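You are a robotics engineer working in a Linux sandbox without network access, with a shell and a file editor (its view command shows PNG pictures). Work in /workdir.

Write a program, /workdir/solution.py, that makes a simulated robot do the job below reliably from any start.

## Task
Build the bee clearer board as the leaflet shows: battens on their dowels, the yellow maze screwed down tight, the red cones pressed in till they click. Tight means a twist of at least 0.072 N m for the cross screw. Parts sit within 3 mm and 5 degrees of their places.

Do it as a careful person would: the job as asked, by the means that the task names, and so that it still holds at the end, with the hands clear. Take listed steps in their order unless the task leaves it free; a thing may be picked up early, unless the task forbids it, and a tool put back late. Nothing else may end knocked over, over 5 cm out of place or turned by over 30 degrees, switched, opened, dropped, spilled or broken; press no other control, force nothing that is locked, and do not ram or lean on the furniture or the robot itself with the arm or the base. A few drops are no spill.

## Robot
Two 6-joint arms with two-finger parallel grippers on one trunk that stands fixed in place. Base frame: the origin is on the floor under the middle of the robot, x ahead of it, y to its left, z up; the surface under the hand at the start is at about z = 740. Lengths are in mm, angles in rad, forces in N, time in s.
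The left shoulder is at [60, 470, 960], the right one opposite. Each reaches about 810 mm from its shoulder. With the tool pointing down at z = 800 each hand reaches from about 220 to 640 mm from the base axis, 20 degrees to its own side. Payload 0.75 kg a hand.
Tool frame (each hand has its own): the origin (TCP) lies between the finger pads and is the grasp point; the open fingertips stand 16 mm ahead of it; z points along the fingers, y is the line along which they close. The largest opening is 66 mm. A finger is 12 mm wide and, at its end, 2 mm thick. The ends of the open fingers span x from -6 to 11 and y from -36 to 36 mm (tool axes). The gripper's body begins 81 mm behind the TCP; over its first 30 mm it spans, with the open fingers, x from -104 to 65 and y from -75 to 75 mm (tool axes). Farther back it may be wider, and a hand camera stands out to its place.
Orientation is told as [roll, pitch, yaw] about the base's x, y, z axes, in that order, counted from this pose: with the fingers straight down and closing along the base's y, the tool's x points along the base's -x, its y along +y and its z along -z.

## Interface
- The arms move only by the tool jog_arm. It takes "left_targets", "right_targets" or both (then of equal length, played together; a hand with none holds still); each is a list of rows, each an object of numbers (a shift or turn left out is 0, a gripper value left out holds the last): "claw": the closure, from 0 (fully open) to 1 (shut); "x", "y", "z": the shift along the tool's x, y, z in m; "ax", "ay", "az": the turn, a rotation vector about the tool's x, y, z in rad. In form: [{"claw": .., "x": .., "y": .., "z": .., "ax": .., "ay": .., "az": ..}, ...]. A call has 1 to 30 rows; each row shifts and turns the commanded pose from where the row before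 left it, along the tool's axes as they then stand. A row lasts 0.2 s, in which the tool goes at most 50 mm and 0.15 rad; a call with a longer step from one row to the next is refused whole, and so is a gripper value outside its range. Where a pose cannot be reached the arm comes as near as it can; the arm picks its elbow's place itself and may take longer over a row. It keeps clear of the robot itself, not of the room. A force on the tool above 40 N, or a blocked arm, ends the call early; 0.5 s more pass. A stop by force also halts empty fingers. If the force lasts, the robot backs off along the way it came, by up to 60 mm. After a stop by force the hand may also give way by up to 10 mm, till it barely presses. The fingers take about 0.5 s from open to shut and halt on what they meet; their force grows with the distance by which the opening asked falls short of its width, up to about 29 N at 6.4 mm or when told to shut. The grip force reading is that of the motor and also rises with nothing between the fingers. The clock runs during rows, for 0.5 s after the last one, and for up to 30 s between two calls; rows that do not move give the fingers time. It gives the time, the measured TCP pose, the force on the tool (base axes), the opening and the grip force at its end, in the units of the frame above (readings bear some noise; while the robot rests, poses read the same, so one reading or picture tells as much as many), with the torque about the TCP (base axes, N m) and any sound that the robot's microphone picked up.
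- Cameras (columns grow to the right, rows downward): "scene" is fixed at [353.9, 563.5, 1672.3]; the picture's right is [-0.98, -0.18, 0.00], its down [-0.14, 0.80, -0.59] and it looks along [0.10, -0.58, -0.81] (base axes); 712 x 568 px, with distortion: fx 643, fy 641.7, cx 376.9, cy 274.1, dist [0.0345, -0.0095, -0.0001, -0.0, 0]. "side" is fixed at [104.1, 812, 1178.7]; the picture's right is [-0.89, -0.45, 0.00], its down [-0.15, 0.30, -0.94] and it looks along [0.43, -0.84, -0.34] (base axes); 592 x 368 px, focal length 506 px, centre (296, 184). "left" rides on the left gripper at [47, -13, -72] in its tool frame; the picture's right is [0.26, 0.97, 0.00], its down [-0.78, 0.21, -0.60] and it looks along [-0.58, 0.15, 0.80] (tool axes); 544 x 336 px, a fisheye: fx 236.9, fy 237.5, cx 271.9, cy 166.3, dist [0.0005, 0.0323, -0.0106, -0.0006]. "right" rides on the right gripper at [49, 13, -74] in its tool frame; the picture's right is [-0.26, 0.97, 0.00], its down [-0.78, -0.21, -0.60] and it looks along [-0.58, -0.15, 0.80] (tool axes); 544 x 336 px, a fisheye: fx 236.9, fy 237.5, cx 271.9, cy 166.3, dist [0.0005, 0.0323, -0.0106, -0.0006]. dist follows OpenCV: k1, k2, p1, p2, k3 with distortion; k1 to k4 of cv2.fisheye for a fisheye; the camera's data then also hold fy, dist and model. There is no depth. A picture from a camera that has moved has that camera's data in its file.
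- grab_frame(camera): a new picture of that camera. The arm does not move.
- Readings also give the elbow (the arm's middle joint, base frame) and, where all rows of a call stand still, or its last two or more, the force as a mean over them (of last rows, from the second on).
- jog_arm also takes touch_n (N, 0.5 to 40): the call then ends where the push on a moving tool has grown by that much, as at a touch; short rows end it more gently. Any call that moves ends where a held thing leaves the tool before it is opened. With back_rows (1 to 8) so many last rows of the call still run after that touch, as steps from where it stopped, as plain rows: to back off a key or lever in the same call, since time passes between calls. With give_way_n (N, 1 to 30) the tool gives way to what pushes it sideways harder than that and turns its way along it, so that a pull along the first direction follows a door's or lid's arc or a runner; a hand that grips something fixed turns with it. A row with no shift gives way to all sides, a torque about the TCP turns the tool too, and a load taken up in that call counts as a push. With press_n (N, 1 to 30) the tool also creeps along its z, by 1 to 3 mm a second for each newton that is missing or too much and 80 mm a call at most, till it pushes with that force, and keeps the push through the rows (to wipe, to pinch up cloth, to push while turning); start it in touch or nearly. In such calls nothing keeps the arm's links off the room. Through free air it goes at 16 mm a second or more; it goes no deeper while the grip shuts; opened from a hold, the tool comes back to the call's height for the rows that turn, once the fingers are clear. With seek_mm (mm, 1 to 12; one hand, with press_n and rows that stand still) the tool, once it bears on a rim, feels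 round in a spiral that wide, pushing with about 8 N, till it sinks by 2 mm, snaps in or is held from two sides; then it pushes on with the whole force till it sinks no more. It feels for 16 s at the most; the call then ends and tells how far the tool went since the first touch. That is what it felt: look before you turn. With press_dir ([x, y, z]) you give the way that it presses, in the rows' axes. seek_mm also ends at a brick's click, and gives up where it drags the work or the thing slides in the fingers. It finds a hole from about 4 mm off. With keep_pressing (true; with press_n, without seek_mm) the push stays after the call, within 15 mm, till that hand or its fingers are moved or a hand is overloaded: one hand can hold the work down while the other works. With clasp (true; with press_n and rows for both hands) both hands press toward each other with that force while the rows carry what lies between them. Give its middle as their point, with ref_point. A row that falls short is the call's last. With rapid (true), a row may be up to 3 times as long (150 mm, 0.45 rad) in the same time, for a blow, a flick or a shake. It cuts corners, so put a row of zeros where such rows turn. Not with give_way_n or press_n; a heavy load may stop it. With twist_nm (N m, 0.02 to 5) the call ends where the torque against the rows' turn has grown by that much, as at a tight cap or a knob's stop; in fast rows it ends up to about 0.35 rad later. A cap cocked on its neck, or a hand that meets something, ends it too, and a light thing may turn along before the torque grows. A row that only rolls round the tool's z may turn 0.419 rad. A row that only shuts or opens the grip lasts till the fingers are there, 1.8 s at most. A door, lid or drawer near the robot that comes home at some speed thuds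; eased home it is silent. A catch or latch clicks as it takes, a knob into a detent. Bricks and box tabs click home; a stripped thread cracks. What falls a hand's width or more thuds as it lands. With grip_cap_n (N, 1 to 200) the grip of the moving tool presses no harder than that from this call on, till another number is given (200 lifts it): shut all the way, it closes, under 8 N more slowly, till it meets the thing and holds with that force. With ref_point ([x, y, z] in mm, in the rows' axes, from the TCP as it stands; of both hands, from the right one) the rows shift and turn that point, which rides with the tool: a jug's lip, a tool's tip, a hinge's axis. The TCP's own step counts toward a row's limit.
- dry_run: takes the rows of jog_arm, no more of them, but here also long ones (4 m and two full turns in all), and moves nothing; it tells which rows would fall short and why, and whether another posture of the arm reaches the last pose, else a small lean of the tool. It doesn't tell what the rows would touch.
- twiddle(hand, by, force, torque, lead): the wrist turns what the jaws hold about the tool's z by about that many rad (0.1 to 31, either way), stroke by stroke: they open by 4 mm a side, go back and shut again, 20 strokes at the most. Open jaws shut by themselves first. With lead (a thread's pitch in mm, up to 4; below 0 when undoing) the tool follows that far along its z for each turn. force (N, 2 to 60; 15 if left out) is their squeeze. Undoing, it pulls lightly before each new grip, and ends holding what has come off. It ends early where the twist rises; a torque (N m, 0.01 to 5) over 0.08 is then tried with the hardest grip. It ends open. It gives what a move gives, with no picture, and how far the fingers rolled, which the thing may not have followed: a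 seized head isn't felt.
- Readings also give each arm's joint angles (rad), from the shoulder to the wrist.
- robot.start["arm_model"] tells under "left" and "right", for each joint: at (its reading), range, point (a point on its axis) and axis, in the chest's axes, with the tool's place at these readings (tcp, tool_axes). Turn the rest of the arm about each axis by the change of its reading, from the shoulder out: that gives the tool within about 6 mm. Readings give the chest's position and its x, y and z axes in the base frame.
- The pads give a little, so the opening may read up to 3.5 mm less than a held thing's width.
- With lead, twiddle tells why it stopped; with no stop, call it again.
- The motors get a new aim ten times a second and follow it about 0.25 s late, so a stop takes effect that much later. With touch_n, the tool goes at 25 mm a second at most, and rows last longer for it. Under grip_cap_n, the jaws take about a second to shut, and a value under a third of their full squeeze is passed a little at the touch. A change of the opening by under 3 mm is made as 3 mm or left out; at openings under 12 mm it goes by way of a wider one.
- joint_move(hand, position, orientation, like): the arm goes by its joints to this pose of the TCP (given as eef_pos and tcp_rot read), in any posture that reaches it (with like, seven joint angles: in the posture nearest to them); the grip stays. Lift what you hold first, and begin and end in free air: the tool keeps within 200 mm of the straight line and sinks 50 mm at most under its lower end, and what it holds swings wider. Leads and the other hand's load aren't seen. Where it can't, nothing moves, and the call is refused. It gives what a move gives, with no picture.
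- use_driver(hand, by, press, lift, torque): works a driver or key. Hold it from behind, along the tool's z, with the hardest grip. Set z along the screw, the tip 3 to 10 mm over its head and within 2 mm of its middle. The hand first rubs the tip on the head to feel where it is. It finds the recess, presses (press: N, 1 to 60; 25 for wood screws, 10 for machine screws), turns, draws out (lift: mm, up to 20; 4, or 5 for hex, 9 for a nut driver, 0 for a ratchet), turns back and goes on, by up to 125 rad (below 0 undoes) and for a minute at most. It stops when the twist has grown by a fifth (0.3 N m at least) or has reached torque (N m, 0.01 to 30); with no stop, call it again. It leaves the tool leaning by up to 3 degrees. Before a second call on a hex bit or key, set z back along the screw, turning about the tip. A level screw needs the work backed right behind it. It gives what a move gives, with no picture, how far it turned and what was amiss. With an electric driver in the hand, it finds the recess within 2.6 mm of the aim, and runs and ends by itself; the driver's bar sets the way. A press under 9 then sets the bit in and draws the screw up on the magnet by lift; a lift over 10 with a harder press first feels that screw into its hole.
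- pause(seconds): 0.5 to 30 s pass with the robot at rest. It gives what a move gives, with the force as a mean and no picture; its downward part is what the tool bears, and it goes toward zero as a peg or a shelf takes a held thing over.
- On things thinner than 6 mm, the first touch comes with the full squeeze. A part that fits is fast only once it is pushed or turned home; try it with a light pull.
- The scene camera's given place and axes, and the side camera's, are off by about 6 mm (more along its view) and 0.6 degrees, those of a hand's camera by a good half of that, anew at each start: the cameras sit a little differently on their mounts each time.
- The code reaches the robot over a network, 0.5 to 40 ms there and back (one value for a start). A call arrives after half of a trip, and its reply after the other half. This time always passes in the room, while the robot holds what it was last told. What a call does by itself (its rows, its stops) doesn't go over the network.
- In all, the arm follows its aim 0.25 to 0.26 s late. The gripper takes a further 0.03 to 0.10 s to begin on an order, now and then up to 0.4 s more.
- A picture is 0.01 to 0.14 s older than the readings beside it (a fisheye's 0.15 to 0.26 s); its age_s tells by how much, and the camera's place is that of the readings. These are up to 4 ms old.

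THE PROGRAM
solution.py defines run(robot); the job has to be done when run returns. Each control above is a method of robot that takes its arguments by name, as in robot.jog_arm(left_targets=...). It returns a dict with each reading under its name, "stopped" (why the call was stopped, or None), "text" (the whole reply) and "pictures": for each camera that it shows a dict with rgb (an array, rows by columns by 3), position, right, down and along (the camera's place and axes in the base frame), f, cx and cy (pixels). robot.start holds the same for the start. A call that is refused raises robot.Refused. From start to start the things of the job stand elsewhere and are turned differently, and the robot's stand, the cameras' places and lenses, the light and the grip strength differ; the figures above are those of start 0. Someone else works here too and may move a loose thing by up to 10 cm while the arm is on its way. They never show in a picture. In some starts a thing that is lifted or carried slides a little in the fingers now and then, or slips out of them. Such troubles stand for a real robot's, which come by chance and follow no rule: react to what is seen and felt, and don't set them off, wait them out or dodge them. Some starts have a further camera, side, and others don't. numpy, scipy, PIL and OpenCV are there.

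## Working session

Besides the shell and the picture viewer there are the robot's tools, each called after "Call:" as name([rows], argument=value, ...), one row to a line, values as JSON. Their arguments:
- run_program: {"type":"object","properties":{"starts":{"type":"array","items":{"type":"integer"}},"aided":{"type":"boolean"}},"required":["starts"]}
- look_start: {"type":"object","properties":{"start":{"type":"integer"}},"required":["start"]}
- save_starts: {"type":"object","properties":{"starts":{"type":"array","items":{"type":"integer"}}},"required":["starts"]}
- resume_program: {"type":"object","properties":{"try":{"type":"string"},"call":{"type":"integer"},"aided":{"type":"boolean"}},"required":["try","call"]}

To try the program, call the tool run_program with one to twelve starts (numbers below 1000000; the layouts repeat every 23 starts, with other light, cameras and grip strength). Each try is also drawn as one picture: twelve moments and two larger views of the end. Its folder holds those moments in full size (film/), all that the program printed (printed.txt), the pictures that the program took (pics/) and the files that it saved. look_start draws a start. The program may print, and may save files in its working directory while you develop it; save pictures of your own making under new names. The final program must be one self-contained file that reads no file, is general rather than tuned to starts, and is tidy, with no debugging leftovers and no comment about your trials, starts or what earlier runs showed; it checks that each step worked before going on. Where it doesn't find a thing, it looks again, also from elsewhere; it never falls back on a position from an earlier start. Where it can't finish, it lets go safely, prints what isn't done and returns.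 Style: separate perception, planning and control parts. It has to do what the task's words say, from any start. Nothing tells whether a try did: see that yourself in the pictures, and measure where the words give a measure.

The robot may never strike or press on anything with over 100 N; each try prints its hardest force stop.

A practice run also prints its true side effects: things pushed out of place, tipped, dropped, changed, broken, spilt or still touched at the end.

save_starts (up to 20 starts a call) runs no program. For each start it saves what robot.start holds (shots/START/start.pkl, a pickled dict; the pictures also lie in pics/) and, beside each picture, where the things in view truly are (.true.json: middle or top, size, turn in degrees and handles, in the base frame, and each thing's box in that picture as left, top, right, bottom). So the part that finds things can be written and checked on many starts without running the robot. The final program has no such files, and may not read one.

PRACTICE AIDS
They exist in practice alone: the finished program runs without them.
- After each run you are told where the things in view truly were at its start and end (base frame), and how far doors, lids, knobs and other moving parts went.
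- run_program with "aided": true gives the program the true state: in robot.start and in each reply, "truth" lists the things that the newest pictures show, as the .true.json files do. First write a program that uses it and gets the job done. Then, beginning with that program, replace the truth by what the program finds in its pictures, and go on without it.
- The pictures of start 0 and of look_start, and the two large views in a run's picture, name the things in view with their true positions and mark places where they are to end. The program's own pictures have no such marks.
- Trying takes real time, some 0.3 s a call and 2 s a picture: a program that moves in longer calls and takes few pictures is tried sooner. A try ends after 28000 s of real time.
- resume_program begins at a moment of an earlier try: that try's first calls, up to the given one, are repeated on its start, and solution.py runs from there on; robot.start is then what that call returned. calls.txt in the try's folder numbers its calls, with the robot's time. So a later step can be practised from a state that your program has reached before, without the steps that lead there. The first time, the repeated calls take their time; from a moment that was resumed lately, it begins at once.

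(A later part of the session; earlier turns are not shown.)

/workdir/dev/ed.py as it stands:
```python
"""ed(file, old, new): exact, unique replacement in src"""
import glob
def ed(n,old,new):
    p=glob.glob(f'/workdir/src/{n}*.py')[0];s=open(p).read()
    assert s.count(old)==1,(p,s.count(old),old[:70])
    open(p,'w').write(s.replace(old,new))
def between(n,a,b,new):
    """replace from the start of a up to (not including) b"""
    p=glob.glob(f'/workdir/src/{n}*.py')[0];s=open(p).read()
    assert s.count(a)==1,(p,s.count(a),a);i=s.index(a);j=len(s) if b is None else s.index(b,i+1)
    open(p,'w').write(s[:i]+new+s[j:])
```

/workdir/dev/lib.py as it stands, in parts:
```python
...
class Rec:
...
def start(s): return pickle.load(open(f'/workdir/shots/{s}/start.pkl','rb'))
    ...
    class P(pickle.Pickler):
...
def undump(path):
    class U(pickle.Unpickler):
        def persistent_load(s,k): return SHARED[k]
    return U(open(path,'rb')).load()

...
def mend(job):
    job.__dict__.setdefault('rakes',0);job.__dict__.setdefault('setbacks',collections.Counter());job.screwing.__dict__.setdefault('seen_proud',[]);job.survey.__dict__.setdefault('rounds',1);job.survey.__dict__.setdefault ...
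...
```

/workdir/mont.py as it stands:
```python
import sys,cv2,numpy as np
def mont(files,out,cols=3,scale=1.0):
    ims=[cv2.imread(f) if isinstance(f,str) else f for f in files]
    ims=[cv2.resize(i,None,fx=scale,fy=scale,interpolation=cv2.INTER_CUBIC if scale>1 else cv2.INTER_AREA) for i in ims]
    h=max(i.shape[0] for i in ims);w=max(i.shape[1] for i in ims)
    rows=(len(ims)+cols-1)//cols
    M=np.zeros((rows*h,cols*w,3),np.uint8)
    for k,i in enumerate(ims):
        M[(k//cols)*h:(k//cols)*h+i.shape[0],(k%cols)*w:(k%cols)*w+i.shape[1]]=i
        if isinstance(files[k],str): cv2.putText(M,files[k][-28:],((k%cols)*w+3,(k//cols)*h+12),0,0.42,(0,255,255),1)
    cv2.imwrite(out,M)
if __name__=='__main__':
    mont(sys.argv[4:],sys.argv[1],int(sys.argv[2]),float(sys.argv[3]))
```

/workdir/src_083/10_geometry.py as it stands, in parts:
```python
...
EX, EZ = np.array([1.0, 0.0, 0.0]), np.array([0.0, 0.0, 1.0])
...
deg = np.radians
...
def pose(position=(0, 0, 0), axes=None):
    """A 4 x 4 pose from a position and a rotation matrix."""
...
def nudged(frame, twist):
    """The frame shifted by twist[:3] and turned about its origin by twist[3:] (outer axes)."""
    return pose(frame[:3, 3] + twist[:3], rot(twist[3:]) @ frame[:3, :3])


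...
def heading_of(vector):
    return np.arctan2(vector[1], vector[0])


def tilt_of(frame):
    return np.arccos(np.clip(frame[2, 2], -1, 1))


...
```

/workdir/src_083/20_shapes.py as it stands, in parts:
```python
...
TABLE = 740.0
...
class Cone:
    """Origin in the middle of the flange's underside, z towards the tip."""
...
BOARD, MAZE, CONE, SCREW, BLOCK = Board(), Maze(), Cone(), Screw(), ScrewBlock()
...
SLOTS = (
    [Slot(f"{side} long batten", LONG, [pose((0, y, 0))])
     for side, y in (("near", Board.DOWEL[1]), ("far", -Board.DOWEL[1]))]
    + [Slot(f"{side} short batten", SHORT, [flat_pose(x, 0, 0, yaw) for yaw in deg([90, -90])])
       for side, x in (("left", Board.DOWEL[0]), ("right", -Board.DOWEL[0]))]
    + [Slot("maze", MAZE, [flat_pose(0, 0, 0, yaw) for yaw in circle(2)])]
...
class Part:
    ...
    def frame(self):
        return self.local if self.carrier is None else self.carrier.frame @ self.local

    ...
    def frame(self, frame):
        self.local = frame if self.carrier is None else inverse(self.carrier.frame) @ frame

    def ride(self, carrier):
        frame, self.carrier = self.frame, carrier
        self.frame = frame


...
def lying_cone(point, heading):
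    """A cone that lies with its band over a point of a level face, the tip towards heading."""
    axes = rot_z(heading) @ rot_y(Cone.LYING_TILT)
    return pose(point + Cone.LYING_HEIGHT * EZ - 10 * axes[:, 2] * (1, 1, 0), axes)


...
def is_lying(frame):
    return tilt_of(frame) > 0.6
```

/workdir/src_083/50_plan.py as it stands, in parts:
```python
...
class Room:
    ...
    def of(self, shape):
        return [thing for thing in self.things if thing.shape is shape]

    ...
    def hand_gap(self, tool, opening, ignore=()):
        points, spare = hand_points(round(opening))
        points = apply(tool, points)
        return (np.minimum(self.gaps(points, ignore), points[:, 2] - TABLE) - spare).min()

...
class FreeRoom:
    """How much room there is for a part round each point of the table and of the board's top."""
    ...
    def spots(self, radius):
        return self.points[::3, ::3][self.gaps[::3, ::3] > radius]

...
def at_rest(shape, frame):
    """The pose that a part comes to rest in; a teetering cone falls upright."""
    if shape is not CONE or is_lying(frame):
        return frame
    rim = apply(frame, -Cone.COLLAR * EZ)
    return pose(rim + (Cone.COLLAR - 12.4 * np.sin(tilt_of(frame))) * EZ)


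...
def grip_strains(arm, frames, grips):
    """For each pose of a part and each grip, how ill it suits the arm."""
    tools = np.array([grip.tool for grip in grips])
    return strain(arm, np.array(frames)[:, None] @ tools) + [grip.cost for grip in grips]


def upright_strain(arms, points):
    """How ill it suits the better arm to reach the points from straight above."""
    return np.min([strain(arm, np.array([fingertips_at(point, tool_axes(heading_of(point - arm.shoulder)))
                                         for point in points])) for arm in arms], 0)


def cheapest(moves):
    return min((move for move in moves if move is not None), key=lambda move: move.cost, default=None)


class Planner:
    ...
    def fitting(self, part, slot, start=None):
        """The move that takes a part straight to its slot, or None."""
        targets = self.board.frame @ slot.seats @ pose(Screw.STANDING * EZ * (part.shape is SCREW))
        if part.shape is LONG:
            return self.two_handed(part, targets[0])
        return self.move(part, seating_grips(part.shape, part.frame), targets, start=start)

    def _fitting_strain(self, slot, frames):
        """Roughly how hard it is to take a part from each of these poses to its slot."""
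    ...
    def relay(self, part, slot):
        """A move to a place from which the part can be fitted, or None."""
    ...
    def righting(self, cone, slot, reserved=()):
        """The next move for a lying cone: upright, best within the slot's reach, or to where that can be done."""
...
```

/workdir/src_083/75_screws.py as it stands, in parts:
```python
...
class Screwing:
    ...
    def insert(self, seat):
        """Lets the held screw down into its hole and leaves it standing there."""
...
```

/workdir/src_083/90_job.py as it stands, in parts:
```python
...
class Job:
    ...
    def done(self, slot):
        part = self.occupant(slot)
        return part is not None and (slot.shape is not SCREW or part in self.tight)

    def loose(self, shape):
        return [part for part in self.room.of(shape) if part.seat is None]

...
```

View /workdir/v/a.png

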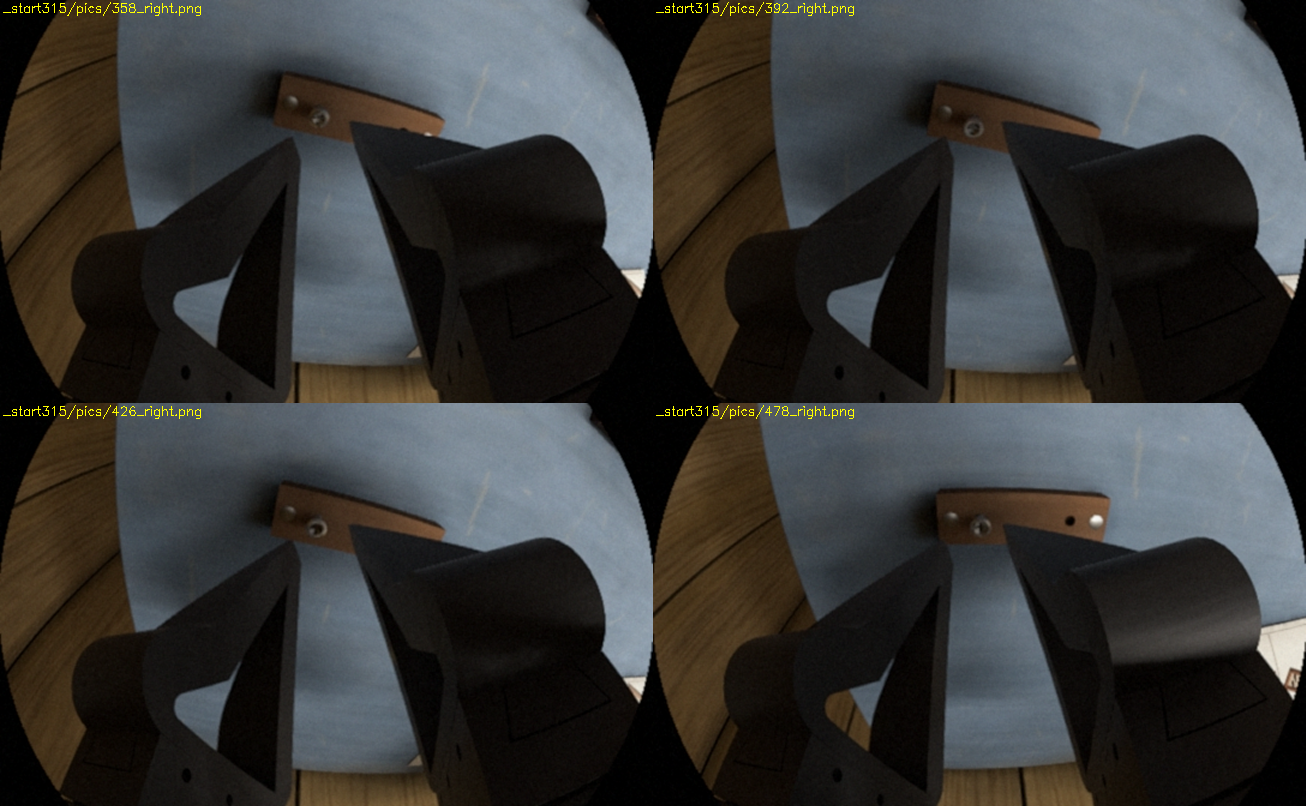

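```bash
cd /workdir; p=runs/083_start316/pics; python mont.py v/a.png 3 0.8 $p/842_left.png $p/921_left.png $p/923_left.png $p/925_left.png $p/927_left.png $p/929_left.png $p/931_left.png $p/1023_left.png $p/1036_left.png; grep -n "WORK\|shift\|fit \|stock" runs/084_start316/log.txt | tail -22 | cut -c1-250; sed -n '/def righting/,/^    def [a-z]/p' src/50_plan.py; sed -n '/def rise/,/^    def /p' src/70_hands.py
```

```text
467:[641] WORK cone 2 (586.1 351.0 756.9)
468:[641] shift cone left 0.78 (606.8 370.3 757.0) 106.50
477:[655] WORK cone 3 (418.5 -397.0 756.9)
478:[655] shift cone right 0.92 (507.2 -349.7 757.0) 106.50
489:[670] WORK cone 4 (507.2 -349.7 757.0)
490:[670] shift cone right 1.32 (510.7 -356.9 749.4) 16.00
499:[684] WORK cone 4 (512.0 -358.0 746.2)
500:[684] fit right 0.00 0.00
520:[714] WORK cone 2 (530.0 389.6 757.0)
521:[714] shift cone left 2.27 (511.1 399.5 749.4) 16.00
531:[729] WORK cone 2 (512.0 398.0 746.2)
532:[729] fit left 0.00 0.00
548:[756] WORK cone 3 (419.8 -466.0 756.9)
549:[756] shift cone right 1.14 (417.2 -456.3 757.0) 106.50
559:[773] WORK cone 3 (417.2 -456.3 757.0)
560:[773] shift cone right 3.71 (457.7 -449.7 749.4) 16.00
569:[787] WORK cone 3 (458.0 -448.0 746.2)
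570:[787] fit right 0.00 0.00
586:[809] WORK cone 1 (606.8 370.3 757.0)
587:[809] shift cone left 1.30 (584.3 399.7 749.4) 16.00
598:[824] WORK cone 1 (584.0 398.0 746.2)
599:[824] fit left 0.00 0.00
def righting_cone_grips():
    """Grips from the tip's side, so that the cone can be swung upright."""
    return [lying_cone_grip(np.pi, deg(50)), lying_cone_grip(0, deg(-40), cost=1.0)]


def hooking(arm, frame, x, side, turn):
    """The easiest pose at which the shut fingers stand behind a side of a long part."""
    leans = deg(np.arange(10, 48, 2))
    points = apply(frame, np.array([(x, side * (22 + 12 * np.tan(lean)), 2.5) for lean in leans]))
    tools = np.array([fingertips_at(point, rot_z(heading_of(point - arm.shoulder)) @ rot_y(-lean) @ tool_axes(turn))
                      for point, lean in zip(points, leans)])
    return tools[np.argmin(strain(arm, tools) + 4 * leans)]


def teetering_cone(point, heading, tilt):
    """A cone on its collar's rim, from where it falls upright."""
    axes = rot_z(heading) @ rot_y(tilt)
    return pose(point + Cone.COLLAR * axes[:, 2] + 12.4 * np.sin(tilt) * EZ, axes)


def at_rest(shape, frame):
    """The pose that a part comes to rest in; a teetering cone falls upright."""
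    if shape is not CONE or is_lying(frame):
        return frame
    rim = apply(frame, -Cone.COLLAR * EZ)
    return pose(rim + (Cone.COLLAR - 12.4 * np.sin(tilt_of(frame))) * EZ)


def grips_for(shape, frame):
    if shape in (CONE, SCREW):
        return carrying_grips(shape) if is_lying(frame) else standing_cone_grips() if shape is CONE else screw_grips()
    return batten_grips(SHORT, (98, 72, 44)) if shape is SHORT else maze_grips()


def seating_grips(shape, frame):
    """The grips that take a part from a pose to its seat; a lying screw is swung upright on the way."""
    if shape is SCREW and is_lying(frame):
        return [lying_screw_grip(0, deg(lean)) for lean in (-40, -37)]
    return grips_for(shape, frame)


def grip_strains(arm, frames, grips):
    """For each pose of a part and each grip, how ill it suits the arm."""
    tools = np.array([grip.tool for grip in grips])
    return strain(arm, np.array(frames)[:, None] @ tools) + [grip.cost for grip in grips]


def upright_strain(arms, points):
    """How ill it suits the better arm to reach the points from straight above."""
    return np.min([strain(arm, np.array([fingertips_at(point, tool_axes(heading_of(point - arm.shoulder)))
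                                         for point in points])) for arm in arms], 0)


def cheapest(moves):
    return min((move for move in moves if move is not None), key=lambda move: move.cost, default=None)


class Planner:
    """Chooses grips, resting places and the board's working place."""

    EASY = 7.0

    def __init__(self, arms, room, board):
        self.arms, self.room, self.board = arms, room, board

    def move(self, part, grips, targets, extra=0.0, start=None, accept=None, arms=None):
    def righting(self, cone, slot, reserved=()):
        """The next move for a lying cone: upright, best within the slot's reach, or to where that can be done."""
        free = FreeRoom(self.room, self.board, cone, reserved)
        spots = free.spots(28)
        if not len(spots):
            return None
        standing = np.array([pose(spot + Cone.COLLAR * EZ) for spot in spots])
        onward = upright_strain(self.arms, spots)
        if slot is not None:
            onward = np.minimum(onward + 3, self._fitting_strain(slot, standing))

        def swing(start):
            extra = onward + norm(spots - start[:3, 3]) / 150
            best = np.argsort(extra)[:20]
            targets = [teetering_cone(spot, heading, deg(16)) for spot in spots[best] for heading in circle(18)]
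            return self.move(cone, righting_cone_grips(), targets, np.repeat(extra[best], 18), start)

        def can_be_righted(bed):
            then = swing(bed)
            return then is not None and then.cost < onward.min() + 6

        direct, beds = swing(cone.frame), free.beds(CONE)
        if not len(beds) or direct is not None and direct.cost < onward.min() + 7:
            return direct
        ease = np.min([grip_strains(arm, beds, righting_cone_grips()).min(1) for arm in self.arms], 0)
        beds, costs = self._nearby(cone, beds, ease, 600)
        return self.move(cone, carrying_grips(CONE), beds, costs, accept=can_be_righted) or direct

    def clearing(self, part, reserved):
    def rise(self, arms, height):
        self.rig.glide({arm: raised(arm.tool, height) for arm in arms})

    def park(self, arm):
```

View /workdir/v/a.png

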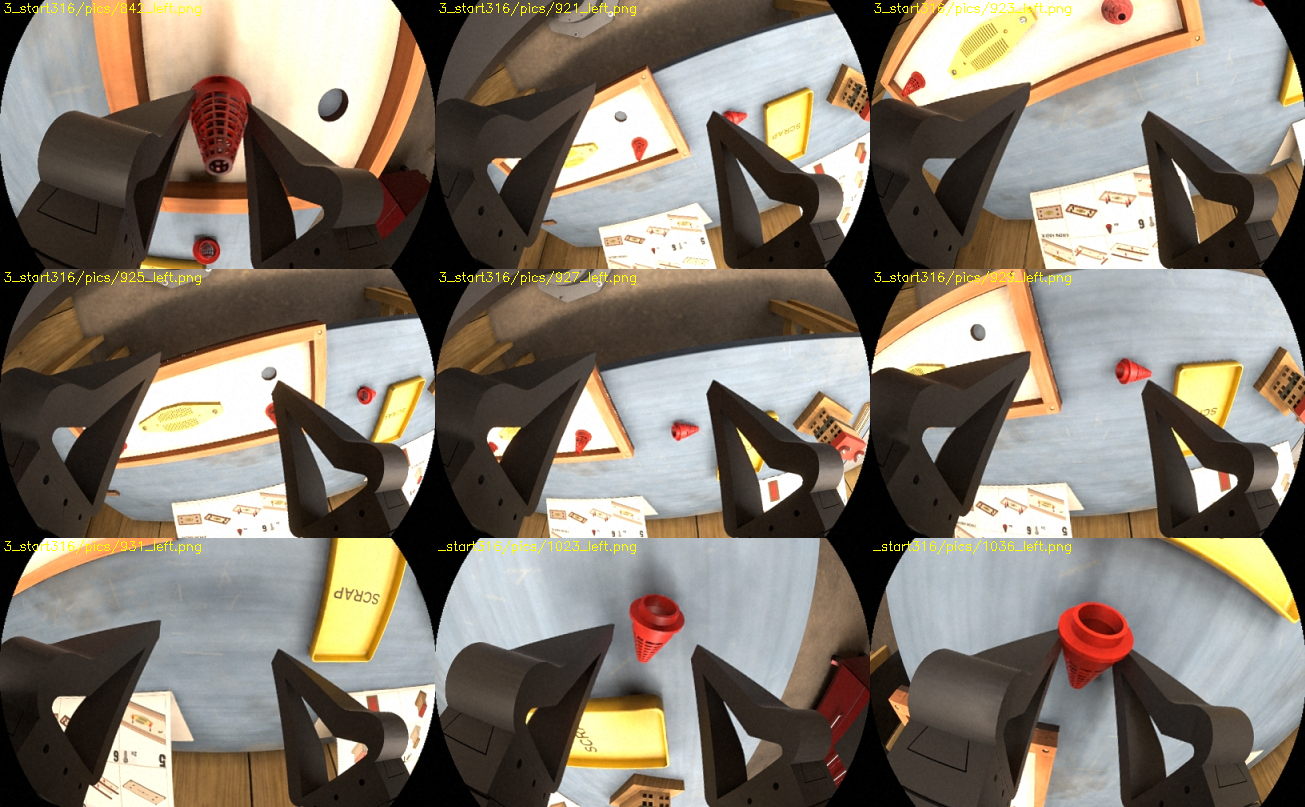

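```bash
cd /workdir && sed -n '/^class Planner/,/def two_handed/p' src/50_plan.py; sed -n '/^class FreeRoom/,/^def /p' src/50_plan.py; sed -n '/def _fitting_strain/,/def righting/p' src/50_plan.py; grep -n "WORK\|shift\|stock" runs/084_start316/log.txt | cut -c1-420 | sed -n '1,30p'
```

```text
class Planner:
    """Chooses grips, resting places and the board's working place."""

    EASY = 7.0

    def __init__(self, arms, room, board):
        self.arms, self.room, self.board = arms, room, board

    def move(self, part, grips, targets, extra=0.0, start=None, accept=None, arms=None):
        """The easiest way for an arm to take the part to one of the targets, or None.

        Extra adds a cost to each target; accept may turn a target down; start replaces the part's pose.
        """
        arms, targets = arms or self.arms, np.array(targets)
        start = part.frame if start is None else start
        if not len(targets):
            return None
        costs = np.full((len(arms), len(grips), len(targets)), np.inf)
        for a, arm in enumerate(arms):
            taking = grip_strains(arm, [start], grips)[0]
            for g in np.argsort(taking)[:min(np.isfinite(taking).sum(), 60)]:
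                taking[g] += self.room.crowding(start @ grips[g].tool, grips[g].opening, [part])
                if np.isfinite(taking[g]):
                    costs[a, g] = taking[g] + strain(arm, targets @ grips[g].tool) + extra
        best, accepted, weighed = Move(np.inf, None, None), {}, 0
        for a, g, t in zip(*np.unravel_index(np.argsort(costs, axis=None), costs.shape)):
            if costs[a, g, t] >= best.cost - 0.2 or weighed > 400 or len(accepted) > 60:
                break
            if accepted.get(t, True):
                weighed += 1
                cost = costs[a, g, t] + self.room.crowding(targets[t] @ grips[g].tool, grips[g].opening, [part])
                if cost < best.cost and t not in accepted:
                    accepted[t] = accept is None or accept(targets[t])
                if cost < best.cost and accepted[t]:
                    best = Move(cost, {arms[a]: grips[g]}, targets[t])
        return best if best.grips else None

    def two_handed(self, batten, target, extra=0.0):
class FreeRoom:
    """How much room there is for a part round each point of the table and of the board's top."""

    CELL = 6.0

    def __init__(self, room, board, part, reserved=()):
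        self.corner = np.array([room.front, room.right])
        axes = [np.arange(low, high, self.CELL) for low, high in zip(self.corner, (720, 560))]
        self.points = np.stack(np.meshgrid(*axes, [TABLE], indexing="ij"), -1)[:, :, 0].copy()
        points = self.points.reshape(-1, 3)
        local = apply(inverse(board.frame), points)[:, :2]
        beyond = np.abs(local) - Board.HALF
        outside = norm(np.maximum(beyond, 0)) + np.minimum(beyond.max(1), 0)
        points[outside < 0, 2] += Board.THICK
        others = [thing for thing in room.things if thing not in (part, board)] + list(reserved)
        self.gaps = np.min([np.abs(outside), room.distances(points + 3 * EZ, others),
                            (points[:, :2] - self.corner - (15, 45)).min(1), BOARD.gaps_to_marks(local)],
                           0).reshape(self.points.shape[:2])

    def spots(self, radius):
        return self.points[::3, ::3][self.gaps[::3, ::3] > radius]

    def stands(self):
        """Poses in which a cone could stand."""
        return np.array([pose(spot + Cone.COLLAR * EZ, rot_z(yaw)) for spot in self.spots(28) for yaw in circle(6)])

    def beds(self, shape):
        """Poses in which a part could lie with room for the fingers round it."""
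        if shape in (CONE, SCREW):
            lying = lying_cone if shape is CONE else lying_screw
            return np.array([lying(spot, heading) for spot in self.spots(38) for heading in circle(12)])
        length, width, _ = shape.blocks[:, 1].max(0)
        spots, beds = self.spots(width + 14), []
        for yaw in circle(24):
            middle_line = spots[:, None] + np.linspace(-1, 1, 13)[:, None] * (length - width / 2) * rot_z(yaw)[:, 0]
            cells = np.moveaxis((middle_line[..., :2] - self.corner) / self.CELL, -1, 0)
            gaps = ndimage.map_coordinates(self.gaps, cells, order=1).min(1)
            beds += [pose(spot, rot_z(yaw)) for spot in spots[gaps > 24]]
        return np.array(beds)


def strain(arm, tools):
    def _fitting_strain(self, slot, frames):
        """Roughly how hard it is to take a part from each of these poses to its slot."""
        grips, costs = seating_grips(slot.shape, frames[0]), []
        for arm in self.arms:
            seating = grip_strains(arm, self.board.frame @ slot.seats, grips).min(0)
            easy = np.argsort(seating)[:16]
            costs.append((grip_strains(arm, frames, [grips[g] for g in easy]) + seating[easy]).min(1))
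        return np.min(costs, 0)

    def _nearby(self, part, frames, costs, count):
        """The cheapest of the poses and their costs, the way there included."""
        costs = costs + norm(frames[:, :3, 3] - part.frame[:3, 3]) / 150
        best = np.argsort(costs)[:min(count, np.isfinite(costs).sum())]
        return frames[best], costs[best]

    def relay(self, part, slot):
        """A move to a place from which the part can be fitted, or None."""
        if part.shape is LONG:
            return None if part.carrier is self.board else self.ride(part)
        free = FreeRoom(self.room, self.board, part)
        beds = free.stands() if part.shape is CONE else free.beds(part.shape)
        if not len(beds):
            return None

        def can_be_fitted(bed):
            then = self.fitting(part, slot, bed)
            return then is not None and then.cost < self.EASY * (2 if part.shape is SCREW else 1)

        beds, costs = self._nearby(part, beds, self._fitting_strain(slot, beds), 900)
        return self.move(part, grips_for(part.shape, part.frame), beds, costs, accept=can_be_fitted)

    def righting(self, cone, slot, reserved=()):
63:[46] stock #23 332.00 -556.00 board (605.3 -80.2) long  (445.7 -82.4) long  (399.8 -13.9) short (620.1 284.4) short (557.9 228.0) maze (538.9 -409.2) cone (586.1 351.0) cone (419.8 -466.0) cone (418.5 -397.0) cone (478.7 357.9) screw (713.4 -426.9) screw (713.4 -404.9) screw (713.4 -448.9) obsta (502.1 -499.3) obsta (502.1 -499.3) obsta (596.0 509.0) obsta (534.5 629.0) obsta (770.0 173.0) obsta (788.0 632.0)
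65:[46] WORK near long batten (445.7 -82.4 740.6)
96:[80] shift short batten left 1.45 (422.0 398.0 740.0) 0.00
108:[97] shift long batten left right 1.58 (550.5 -77.4 749.0) 0.00
129:[132] WORK far long batten (379.0 -8.6 749.0)
159:[162] WORK left short batten (422.0 398.0 740.0)
187:[193] WORK right short batten (620.1 284.4 739.6)
188:[193] shift short batten left 2.52 (386.0 20.0 749.0) 0.00
197:[206] WORK right short batten (386.0 20.0 749.0)
224:[241] WORK maze (538.9 -409.2 740.8)
243:[270] WORK right screw (713.4 -404.9 759.4)
258:[298] WORK left screw (713.4 -448.9 759.3)
455:[623] WORK cone 2 (478.7 357.9 756.8)
456:[623] shift cone left 0.73 (530.0 389.6 757.0) 106.50
467:[641] WORK cone 2 (586.1 351.0 756.9)
468:[641] shift cone left 0.78 (606.8 370.3 757.0) 106.50
477:[655] WORK cone 3 (418.5 -397.0 756.9)
478:[655] shift cone right 0.92 (507.2 -349.7 757.0) 106.50
489:[670] WORK cone 4 (507.2 -349.7 757.0)
490:[670] shift cone right 1.32 (510.7 -356.9 749.4) 16.00
499:[684] WORK cone 4 (512.0 -358.0 746.2)
520:[714] WORK cone 2 (530.0 389.6 757.0)
521:[714] shift cone left 2.27 (511.1 399.5 749.4) 16.00
531:[729] WORK cone 2 (512.0 398.0 746.2)
548:[756] WORK cone 3 (419.8 -466.0 756.9)
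549:[756] shift cone right 1.14 (417.2 -456.3 757.0) 106.50
559:[773] WORK cone 3 (417.2 -456.3 757.0)
560:[773] shift cone right 3.71 (457.7 -449.7 749.4) 16.00
569:[787] WORK cone 3 (458.0 -448.0 746.2)
586:[809] WORK cone 1 (606.8 370.3 757.0)
```

```bash
cd /workdir && cat > dev/r1.py <<'E'
import sys;sys.path.insert(0,'/workdir/dev')
from lib import *
import lib
job,n=undump('/workdir/runs/084_start316/ck/809.ck')
cone=job.loose(CONE)[0];slot=[s for s in SLOTS if not job.done(s)][0]
print(slot.name,job.board.frame[:3,3],[(t.shape.name[:5],t.frame[:2,3]) for t in job.room.things if isinstance(t.shape,Lump)])
b0=job.board.frame.copy()
rng=np.random.default_rng(0)
for k in range(14):
    job.board.frame=nudged(b0,np.r_[rng.normal(0,4,2),0,0,0,rng.normal(0,.015)])
    job.room.front=332+rng.normal(0,3)
    cone.frame=lying_cone(np.array([483,365,TABLE])+np.r_[rng.normal(0,4,2),0],deg(104))
    t=time.time();m=job.planner.righting(cone,slot)
    print(k,None if m is None else ('%.1f'%m.cost,m.target[:3,3],np.degrees(tilt_of(m.target)).round()),'%.1f s'%(time.time()-t))
E
python dev/r1.py
```

```text
cone 1 [431.34  -5.26 749.  ] [('obsta', array([ 502.1, -499.3])), ('obsta', array([ 502.1, -499.3])), ('obsta', array([596., 509.])), ('obsta', array([534.5, 629. ])), ('obsta', array([770., 173.])), ('obsta', array([788., 632.]))]
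0 ('0.7', array([530.31, 389.59, 757.  ]), np.float64(106.0)) 1.2 s
1 ('0.7', array([526.2 , 389.59, 757.  ]), np.float64(106.0)) 1.0 s
2 ('0.7', array([527.8 , 389.59, 757.  ]), np.float64(106.0)) 1.1 s
3 None 2.8 s
4 ('0.7', array([527.23, 389.59, 757.  ]), np.float64(106.0)) 1.2 s
5 ('0.7', array([531.62, 389.59, 757.  ]), np.float64(106.0)) 1.1 s
6 ('0.7', array([534.48, 389.59, 757.  ]), np.float64(106.0)) 1.0 s
7 ('0.6', array([529.06, 389.59, 757.  ]), np.float64(106.0)) 1.1 s
8 None 2.6 s
9 ('0.7', array([532.09, 389.59, 757.  ]), np.float64(106.0)) 1.2 s
10 ('0.7', array([528.51, 389.59, 757.  ]), np.float64(106.0)) 1.1 s
11 None 2.7 s
12 ('0.7', array([526.04, 389.59, 757.  ]), np.float64(106.0)) 1.2 s
13 None 2.7 s
```

```bash
cd /workdir && cat > dev/r2.py <<'E'
import sys;sys.path.insert(0,'/workdir/dev')
from lib import *
job,n=undump('/workdir/runs/084_start316/ck/809.ck')
cone=job.loose(CONE)[0];slot=[s for s in SLOTS if not job.done(s)][0]
b0=job.board.frame.copy();P=job.planner
rng=np.random.default_rng(0)
for k in range(4):
    job.board.frame=nudged(b0,np.r_[rng.normal(0,4,2),0,0,0,rng.normal(0,.015)])
    job.room.front=332+rng.normal(0,3)
    cone.frame=lying_cone(np.array([483,365,TABLE])+np.r_[rng.normal(0,4,2),0],deg(104))
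    if k<2: continue
    free=FreeRoom(P.room,P.board,cone);spots=free.spots(28)
    standing=np.array([pose(spot + Cone.COLLAR * EZ) for spot in spots])
    onward=np.minimum(upright_strain(P.arms,spots)+3,P._fitting_strain(slot,standing))
    print(len(spots),onward.min())
    orig=P.move
    def mv(part,grips,targets,extra=0.0,start=None,accept=None,arms=None):
        m=orig(part,grips,targets,extra,start,accept,arms)
        if accept is None and C[0]<8:
            C[0]+=1;print('  swing',start[:3,3],np.degrees(heading_of(start[:3,2])).round(),np.array(targets)[::18,:2,3].mean(0),np.min(extra).round(1),None if m is None else (round(m.cost,1),m.target[:3,3]))
        return m
    C=[0];P.move=mv;print(P.righting(cone,slot));del P.move
E
python dev/r2.py | cut -c1-200 | grep -v "^  *\[" ; sed -n '/^def strain/,/^def /p' src/50_plan.py; grep -n "def crowding" -A14 src/*.py
```

```text
651 0.0
  swing [483.14 354.43 757.  ] 104.0 [489.01 357.5 ] 0.1 None
  swing [509.8  335.59 757.  ] -90.0 [513.31 338.6 ] 0.1 None
  swing [509.8  353.59 757.  ] -90.0 [513.31 356.6 ] 0.1 None
  swing [527.8  371.59 757.  ] -90.0 [529.51 371.  ] 0.1 None
  swing [509.8  371.59 757.  ] -90.0 [511.51 371.  ] 0.1 None
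  swing [491.8  353.59 757.  ] -90.0 [491.71 356.6 ] 0.1 None
  swing [527.8  389.59 757.  ] -90.0 [529.51 376.4 ] 0.1 (np.float64(1.4), array([508.95, 399.48, 749.38]))
Move(cost=np.float64(0.7252667963333036), grips={<lib.Arm object at 0x7f328e525940>: Grip(tool=array([[  0.28,   0.  ,   0.96, -10.36],
640 0.0
  swing [482.66 357.1  757.  ] 104.0 [482.71 360.2 ] 0.1 None
  swing [516.1  353.59 757.  ] -90.0 [516.01 356.6 ] 0.1 None
  swing [534.1  371.59 757.  ] -90.0 [535.81 371.  ] 0.1 None
  swing [516.1  371.59 757.  ] -90.0 [517.81 371.  ] 0.1 None
  swing [498.1  353.59 757.  ] -90.0 [501.61 356.6 ] 0.1 None
  swing [498.1  335.59 757.  ] -90.0 [501.61 338.6 ] 0.1 None
  swing [534.1  389.59 757.  ] -90.0 [535.81 376.4 ] 0.1 (np.float64(6.6), array([515.24, 399.48, 749.38]))
  swing [498.1  371.59 757.  ] -90.0 [499.81 371.  ] 0.1 None
None
def strain(arm, tools):
    """How ill tool poses suit an arm; infinite for those out of its reach."""
    q, span = arm.model.postures(tools)
    swivel, bend, roll = np.abs(q[..., 3]), q[..., 4], np.abs(q[..., 5])
    excess = np.stack([(span - 553) / 20, (290 - span) / 30, (q[..., 1] - 1.07) / 0.05, (0.6 - bend) / 0.17,
                       (bend - 1.7) / 0.17, (swivel - 0.4) / 0.8, (roll - 2.2) / 0.28], -1)
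    return np.where(excess.max(-1) > 2.15, np.inf, np.square(np.maximum(excess, 0)).sum(-1))


def looking_at(arm, point, distance, turn=0.0, slant=0.0):
src/50_plan.py:64:    def crowding(self, tool, opening, ignore):
src/50_plan.py-65-        """The cost of the hand's nearness to things; a light brush is allowed."""
src/50_plan.py-66-        gap = self.hand_gap(tool, opening, ignore)
src/50_plan.py-67-        if gap < -3:
src/50_plan.py-68-            return np.inf
src/50_plan.py-69-        beside = self.hand_gap(raised(tool, 4), opening, ignore) if gap < 6 else gap
src/50_plan.py-70-        return max(2.5 - gap, 0) ** 2 / 2 + max(6 - beside, 0) ** 2 / 12
src/50_plan.py-71-
src/50_plan.py-72-    def on_table(self, points, margin):
src/50_plan.py-73-        return np.all(points[..., :2] > (self.front + margin, self.right + margin), -1)
src/50_plan.py-74-
src/50_plan.py-75-
src/50_plan.py-76-class FreeRoom:
src/50_plan.py-77-    """How much room there is for a part round each point of the table and of the board's top."""
src/50_plan.py-78-
```

```bash
cd /workdir && cat > dev/r3.py <<'E'
"""planner-level test: the last cone from random places, on each layout"""
import sys;sys.path.insert(0,'/workdir/dev')
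from lib import *
import lib,re
part_no=int(sys.argv[1]);N=int(sys.argv[2])
runs=sorted(glob.glob('/workdir/runs/082_*'))+sorted(glob.glob('/workdir/runs/084_*'))
tot=bad=0;steps=[];t0=time.time()
for run in runs[part_no::2]:
    cks=sorted(int(os.path.basename(p)[:-3]) for p in glob.glob(run+'/ck/*.ck'))
    for ck in cks[::-1]:
        job,n=undump(f'{run}/ck/{ck}.ck');mend(job)
        if job.loose(CONE): break
    cone=job.loose(CONE)[0];P=job.planner;rng=np.random.default_rng(1)
    slots=[s for s in SLOTS if s.shape is CONE]
    seated=[p for p in job.room.of(CONE) if p is not cone]
    cone.ride(None)
    free=FreeRoom(P.room,P.board,cone);spots=free.spots(30);spots=spots[(spots[:,2]<TABLE+1)&(spots[:,0]<690)&(np.abs(spots[:,1])>150)&(spots[:,1]<430)]
    for k in range(N):
        p=spots[rng.integers(len(spots))];h=rng.uniform(-3.14,3.14);slot=slots[rng.integers(4)]
        for part,s in zip(seated,[s for s in slots if s is not slot]): part.seat=part.local=s.seats[0]
        cone.frame=lying_cone(p,h);way=[]
        for i in range(6):
            if is_lying(cone.frame): m=P.righting(cone,slot);kind='r'
            else:
                m=direct=P.fitting(cone,slot)
                if direct is None or direct.cost>14: m=cheapest([direct,P.relay(cone,slot)])
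                kind='F' if m is direct else 'y'
            way.append(kind+('%.0f'%m.cost if m else '-'))
            if m is None or kind=='F': break
            cone.frame=at_rest(CONE,m.target)
        tot+=1;steps.append(len(way))
        if m is None or kind!='F': bad+=1;print(run[-3:],slot.name,p[:2],round(np.degrees(h)),way,flush=True)
print('total',tot,'bad',bad,'steps',np.mean(steps),'time',round(time.time()-t0))
E
(python dev/r3.py 0 8 > /tmp/r3a.txt 2>&1 &  python dev/r3.py 1 8 > /tmp/r3b.txt 2>&1; wait); cat /tmp/r3a.txt /tmp/r3b.txt
```

```text
total 56 bad 0 steps 2.732142857142857 time 107
total 56 bad 0 steps 2.7857142857142856 time 109
```

```bash
cd /workdir && python - <<'E'
import sys;sys.path.insert(0,'/workdir/dev')
from ed import *
ed('50','''            best = np.argsort(extra)[:20]
''','''            order = np.argsort(extra)
            best = np.r_[order[:20], order[20:200:12]]      # the best spots lie together and may all be crowded
''')
E
python dev/r1.py | cut -c1-120 & python dev/r3.py 0 6 > /tmp/r3a.txt 2>&1; wait; cat /tmp/r3a.txt; sed -n '/def mate/,/^    def release/p' src/70_hands.py; grep -n "def aim" -A32 src/70_hands.py
```

```text
cone 1 [431.34  -5.26 749.  ] [('obsta', array([ 502.1, -499.3])), ('obsta', array([ 502.1, -499.3])), ('obsta', array([
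0 ('0.7', array([530.31, 389.59, 757.  ]), np.float64(106.0)) 1.2 s
1 ('0.7', array([526.2 , 389.59, 757.  ]), np.float64(106.0)) 1.2 s
2 ('0.7', array([527.8 , 389.59, 757.  ]), np.float64(106.0)) 1.2 s
3 None 3.4 s
4 ('0.7', array([527.23, 389.59, 757.  ]), np.float64(106.0)) 1.3 s
5 ('0.7', array([531.62, 389.59, 757.  ]), np.float64(106.0)) 1.4 s
6 ('0.7', array([534.48, 389.59, 757.  ]), np.float64(106.0)) 1.4 s
7 ('0.6', array([529.06, 389.59, 757.  ]), np.float64(106.0)) 1.1 s
8 None 3.4 s
9 ('0.7', array([532.09, 389.59, 757.  ]), np.float64(106.0)) 1.4 s
10 ('0.7', array([528.51, 389.59, 757.  ]), np.float64(106.0)) 1.4 s
11 None 3.6 s
12 ('0.7', array([526.04, 389.59, 757.  ]), np.float64(106.0)) 1.2 s
13 None 3.6 s
total 42 bad 0 steps 2.8095238095238093 time 70
    def mate(self, seat, depth):
        """Lowers the held part onto its seat on the board; it has to slide in by depth, a cone till it clicks."""
        hold = self.hold
        self.carry(raised(self.board.frame @ seat, depth + 14))
        goals, self.rig.clicked, presses = self._aim(seat), False, 0
        for attempt in range(12):
            if hold.part.shape is MAZE and attempt % 2 == 0:
                goals = self._aim_from_beside(seat, goals)
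            else:
                self.rig.glide(all_raised(goals, depth + 4))
                goals = self._aim(seat)
            self.peck(all_raised(goals, depth), attempt)
            self.rig.glide(all_raised(goals, depth - 7), 0.1, free=False)
            note("down", list(self._offsets(goals).values()), [a.force for a in hold.arms])  # DEV
            self.sight.board_was_touched()
            self.check_hold()
            if hold.part.shape is CONE:
                if self.height_over(goals) < depth - 1.3:
                    self._press_in(hold.arms[0])
                    presses += 1
                if self.rig.clicked:
                    return
            elif self.height_over(goals) < depth - 3:
                self.rig.glide(all_raised(goals, -2), 0.15, free=False)
                note("home", list(self._offsets(goals).values()), [a.force for a in hold.arms])  # DEV
                return
            self.rig.glide(all_raised(goals, depth + 8))
            self.check_hold()
            if presses == 4:
                break
        raise Mishap(f"the {hold.part.shape.name} does not go onto its seat")

    def lap_in(self, seat):
        """Lays a short batten in between the long ones, and nudges it along till it drops on its dowels.

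        Its shoulders have less play than a hand can aim for. So it is first brought in a little
        inside its seat, where the long battens stand at full height and guide the shoulders.
        """
        hold, (arm,) = self.hold, self.hold.arms
        camera = hold.grips[arm] @ arm.model.mount
        near, far = sorted(SHORT.holes, key=lambda hole: norm(hole - camera[:3, 3]))
        along, outward = unit(far - near), np.sign(seat[0, 3]) * seat[0, :3]

        def offset(ahead, out, near_up, far_up):
            turn = rot(cross(along, (far_up - near_up) * EZ) / norm(far - near))
            return pose(near + ahead * along + out * outward + near_up * EZ - turn @ near, turn)

        def tool(*offsets):
            return seated @ offset(*offsets) @ hold.grips[arm]

        def state():  # DEV
            m = apply(inverse(seated) @ arm.tool @ inverse(hold.grips[arm]), np.array([near, far])) - (near, far)  # DEV
            return np.c_[m @ along, m @ outward, m[:, 2]], arm.force  # DEV

        for attempt in range(4):
            self.carry(self.board.frame @ seat @ offset(0, 27, 28, 28))
            seated = self._aim(seat)[arm] @ inverse(hold.grips[arm])
            play = 3.5 + 4 * attempt
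            self.rig.trace(arm, [tool(play, -5, 27, 33), tool(play, -5, 22, 31)])
            self.rig.settle({arm: tool(play, -5, 22, 31)}, 1.2, 1.5, self._mating_points(), 3)
            note("over", state())  # DEV
            back = 0.5 - play
            self.rig.trace(arm, [tool(play, -5, 13, 23), tool(back, -5, 13, 23), tool(back, -5, 11, 11),
                                 tool(back / 2, -5, 8, 7)], 4)
            note("landed", state())  # DEV
            self.sight.board_was_touched()
            self.check_hold()
            if (apply(inverse(seated) @ hold.part.frame, SHORT.holes) - SHORT.holes)[:, 2].max() < 11.2:
                self.rig.set_opening([arm], SHORT.WIDTH + 4)
                for out, up in ((4.5, 6), (-4, 4), (5, 3), (-3.5, 2), (0, 2)):
                    self.rig.trace(arm, [tool(0, out, up, up)], 8)
                    short = arm.misses(tool(0, out, up, up), [Fingers.PAD])[0] @ seated[:3, :3] @ outward
                    if short * out > 4:
                        self.rig.trace(arm, [tool(0, out + np.clip(short, -2, 2), up, up)], 4)
                    note("wiggle", out, short, state())  # DEV
                note("home", state())  # DEV
                return
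            self.rig.glide({arm: tool(0, -5, 28, 28)})
        raise Mishap("the short batten does not go between the long ones")
```

```bash
cd /workdir && cat > dev/r2.py <<'E'
import sys;sys.path.insert(0,'/workdir/dev')
from lib import *
job,n=undump('/workdir/runs/084_start316/ck/809.ck')
cone=job.loose(CONE)[0];slot=[s for s in SLOTS if not job.done(s)][0]
b0=job.board.frame.copy();P=job.planner
rng=np.random.default_rng(0)
for k in range(4):
    job.board.frame=nudged(b0,np.r_[rng.normal(0,4,2),0,0,0,rng.normal(0,.015)])
    job.room.front=332+rng.normal(0,3)
    cone.frame=lying_cone(np.array([483,365,TABLE])+np.r_[rng.normal(0,4,2),0],deg(104))
    if k<3: continue
    orig=P.move
    def mv(part,grips,targets,extra=0.0,start=None,accept=None,arms=None):
        m=orig(part,grips,targets,extra,start,accept,arms)
        if accept is None:
            C[0]+=1;print('  swing',start[:2,3].round(),np.degrees(heading_of(start[:3,2])).round(),grip_strains(P.arms[0],[start],grips)[0],[round(P.room.hand_gap(start@g.tool,g.opening,[cone]),1) for g in grips],None if m is None else (round(m.cost,1)))
        return m
    C=[0];P.move=mv;print(P.righting(cone,slot));del P.move
E
python dev/r2.py | cut -c1-200 | awk 'NR%2==1' | head -40
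```

```text
  swing [483. 357.] 104.0 [2.52 1.78] [np.float64(-14.5), np.float64(-3.9)] None
  swing [534. 372.] -90.0 [0.29 1.07] [np.float64(-9.0), np.float64(-11.3)] None
  swing [498. 354.] -90.0 [0.57 1.06] [np.float64(-10.7), np.float64(-11.3)] None
  swing [534. 390.] -90.0 [0.3  1.08] [np.float64(-0.2), np.float64(-7.9)] 6.6
  swing [516. 390.] -90.0 [0.45 1.08] [np.float64(-0.2), np.float64(-7.9)] 6.9
  swing [516. 336.] -90.0 [0.57 1.05] [np.float64(-13.8), np.float64(-11.3)] None
  swing [511. 336.] 60.0 [0.6  1.07] [np.float64(-23.8), np.float64(-20.3)] None
  swing [511. 354.] 60.0 [0.68 1.06] [np.float64(-23.8), np.float64(-20.3)] None
  swing [498. 390.] -90.0 [0.65 1.08] [np.float64(-0.2), np.float64(-7.9)] 7.0
  swing [480. 336.] -90.0 [0.76 1.05] [np.float64(-5.7), np.float64(-9.3)] None
  swing [539. 334.] -120.0 [0.53 1.29] [np.float64(-14.8), np.float64(-8.2)] None
  swing [503. 316.] -120.0 [0.64 1.28] [np.float64(-11.4), np.float64(-2.1)] 16.5
  swing [503. 334.] -120.0 [0.75 1.31] [np.float64(-14.8), np.float64(-0.7)] 7.6
  swing [480. 318.] -90.0 [0.71 1.04] [np.float64(-4.5), np.float64(-9.3)] None
  swing [539. 352.] -120.0 [0.6  1.32] [np.float64(-12.8), np.float64(-7.1)] None
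  swing [503. 352.] -120.0 [0.87 1.36] [np.float64(-12.7), np.float64(-7.1)] None
  swing [493. 318.] 60.0 [0.75 1.09] [np.float64(-14.8), np.float64(-20.3)] None
  swing [552. 370.] 90.0 [0.55 1.26] [np.float64(-23.8), np.float64(-20.3)] None
  swing [552. 352.] 90.0 [0.57 1.28] [np.float64(-23.8), np.float64(-20.3)] None
  swing [493. 300.] 60.0 [0.66 1.1 ] [np.float64(-4.7), np.float64(-20.2)] None
  swing [475. 352.] -60.0 [7.8 1. ] [np.float64(-12.7), np.float64(-11.3)] None
  swing [534. 370.] 90.0 [0.71 1.28] [np.float64(-23.8), np.float64(-20.3)] None
  swing [485. 316.] -120.0 [0.8  1.28] [np.float64(-11.4), np.float64(-0.7)] 9.0
  swing [472. 357.] 30.0 [5.01 1.  ] [np.float64(-16.1), np.float64(-20.3)] None
  swing [521. 370.] -120.0 [0.81 1.38] [np.float64(-8.8), np.float64(-11.3)] None
  swing [475. 370.] -60.0 [4.26 1.  ] [np.float64(-8.8), np.float64(-11.3)] None
  swing [557. 370.] -120.0 [0.61 1.34] [np.float64(-7.1), np.float64(-11.3)] None
  swing [485. 352.] -120.0 [1.08 1.37] [np.float64(-12.7), np.float64(-7.1)] None
  swing [570. 334.] 90.0 [0.52 1.27] [np.float64(-23.8), np.float64(-20.3)] None
  swing [575. 334.] -120.0 [0.49 1.26] [np.float64(-14.8), np.float64(-9.0)] None
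  swing [472. 339.] 30.0 [4.99 1.  ] [np.float64(-5.5), np.float64(-16.4)] None
None
```

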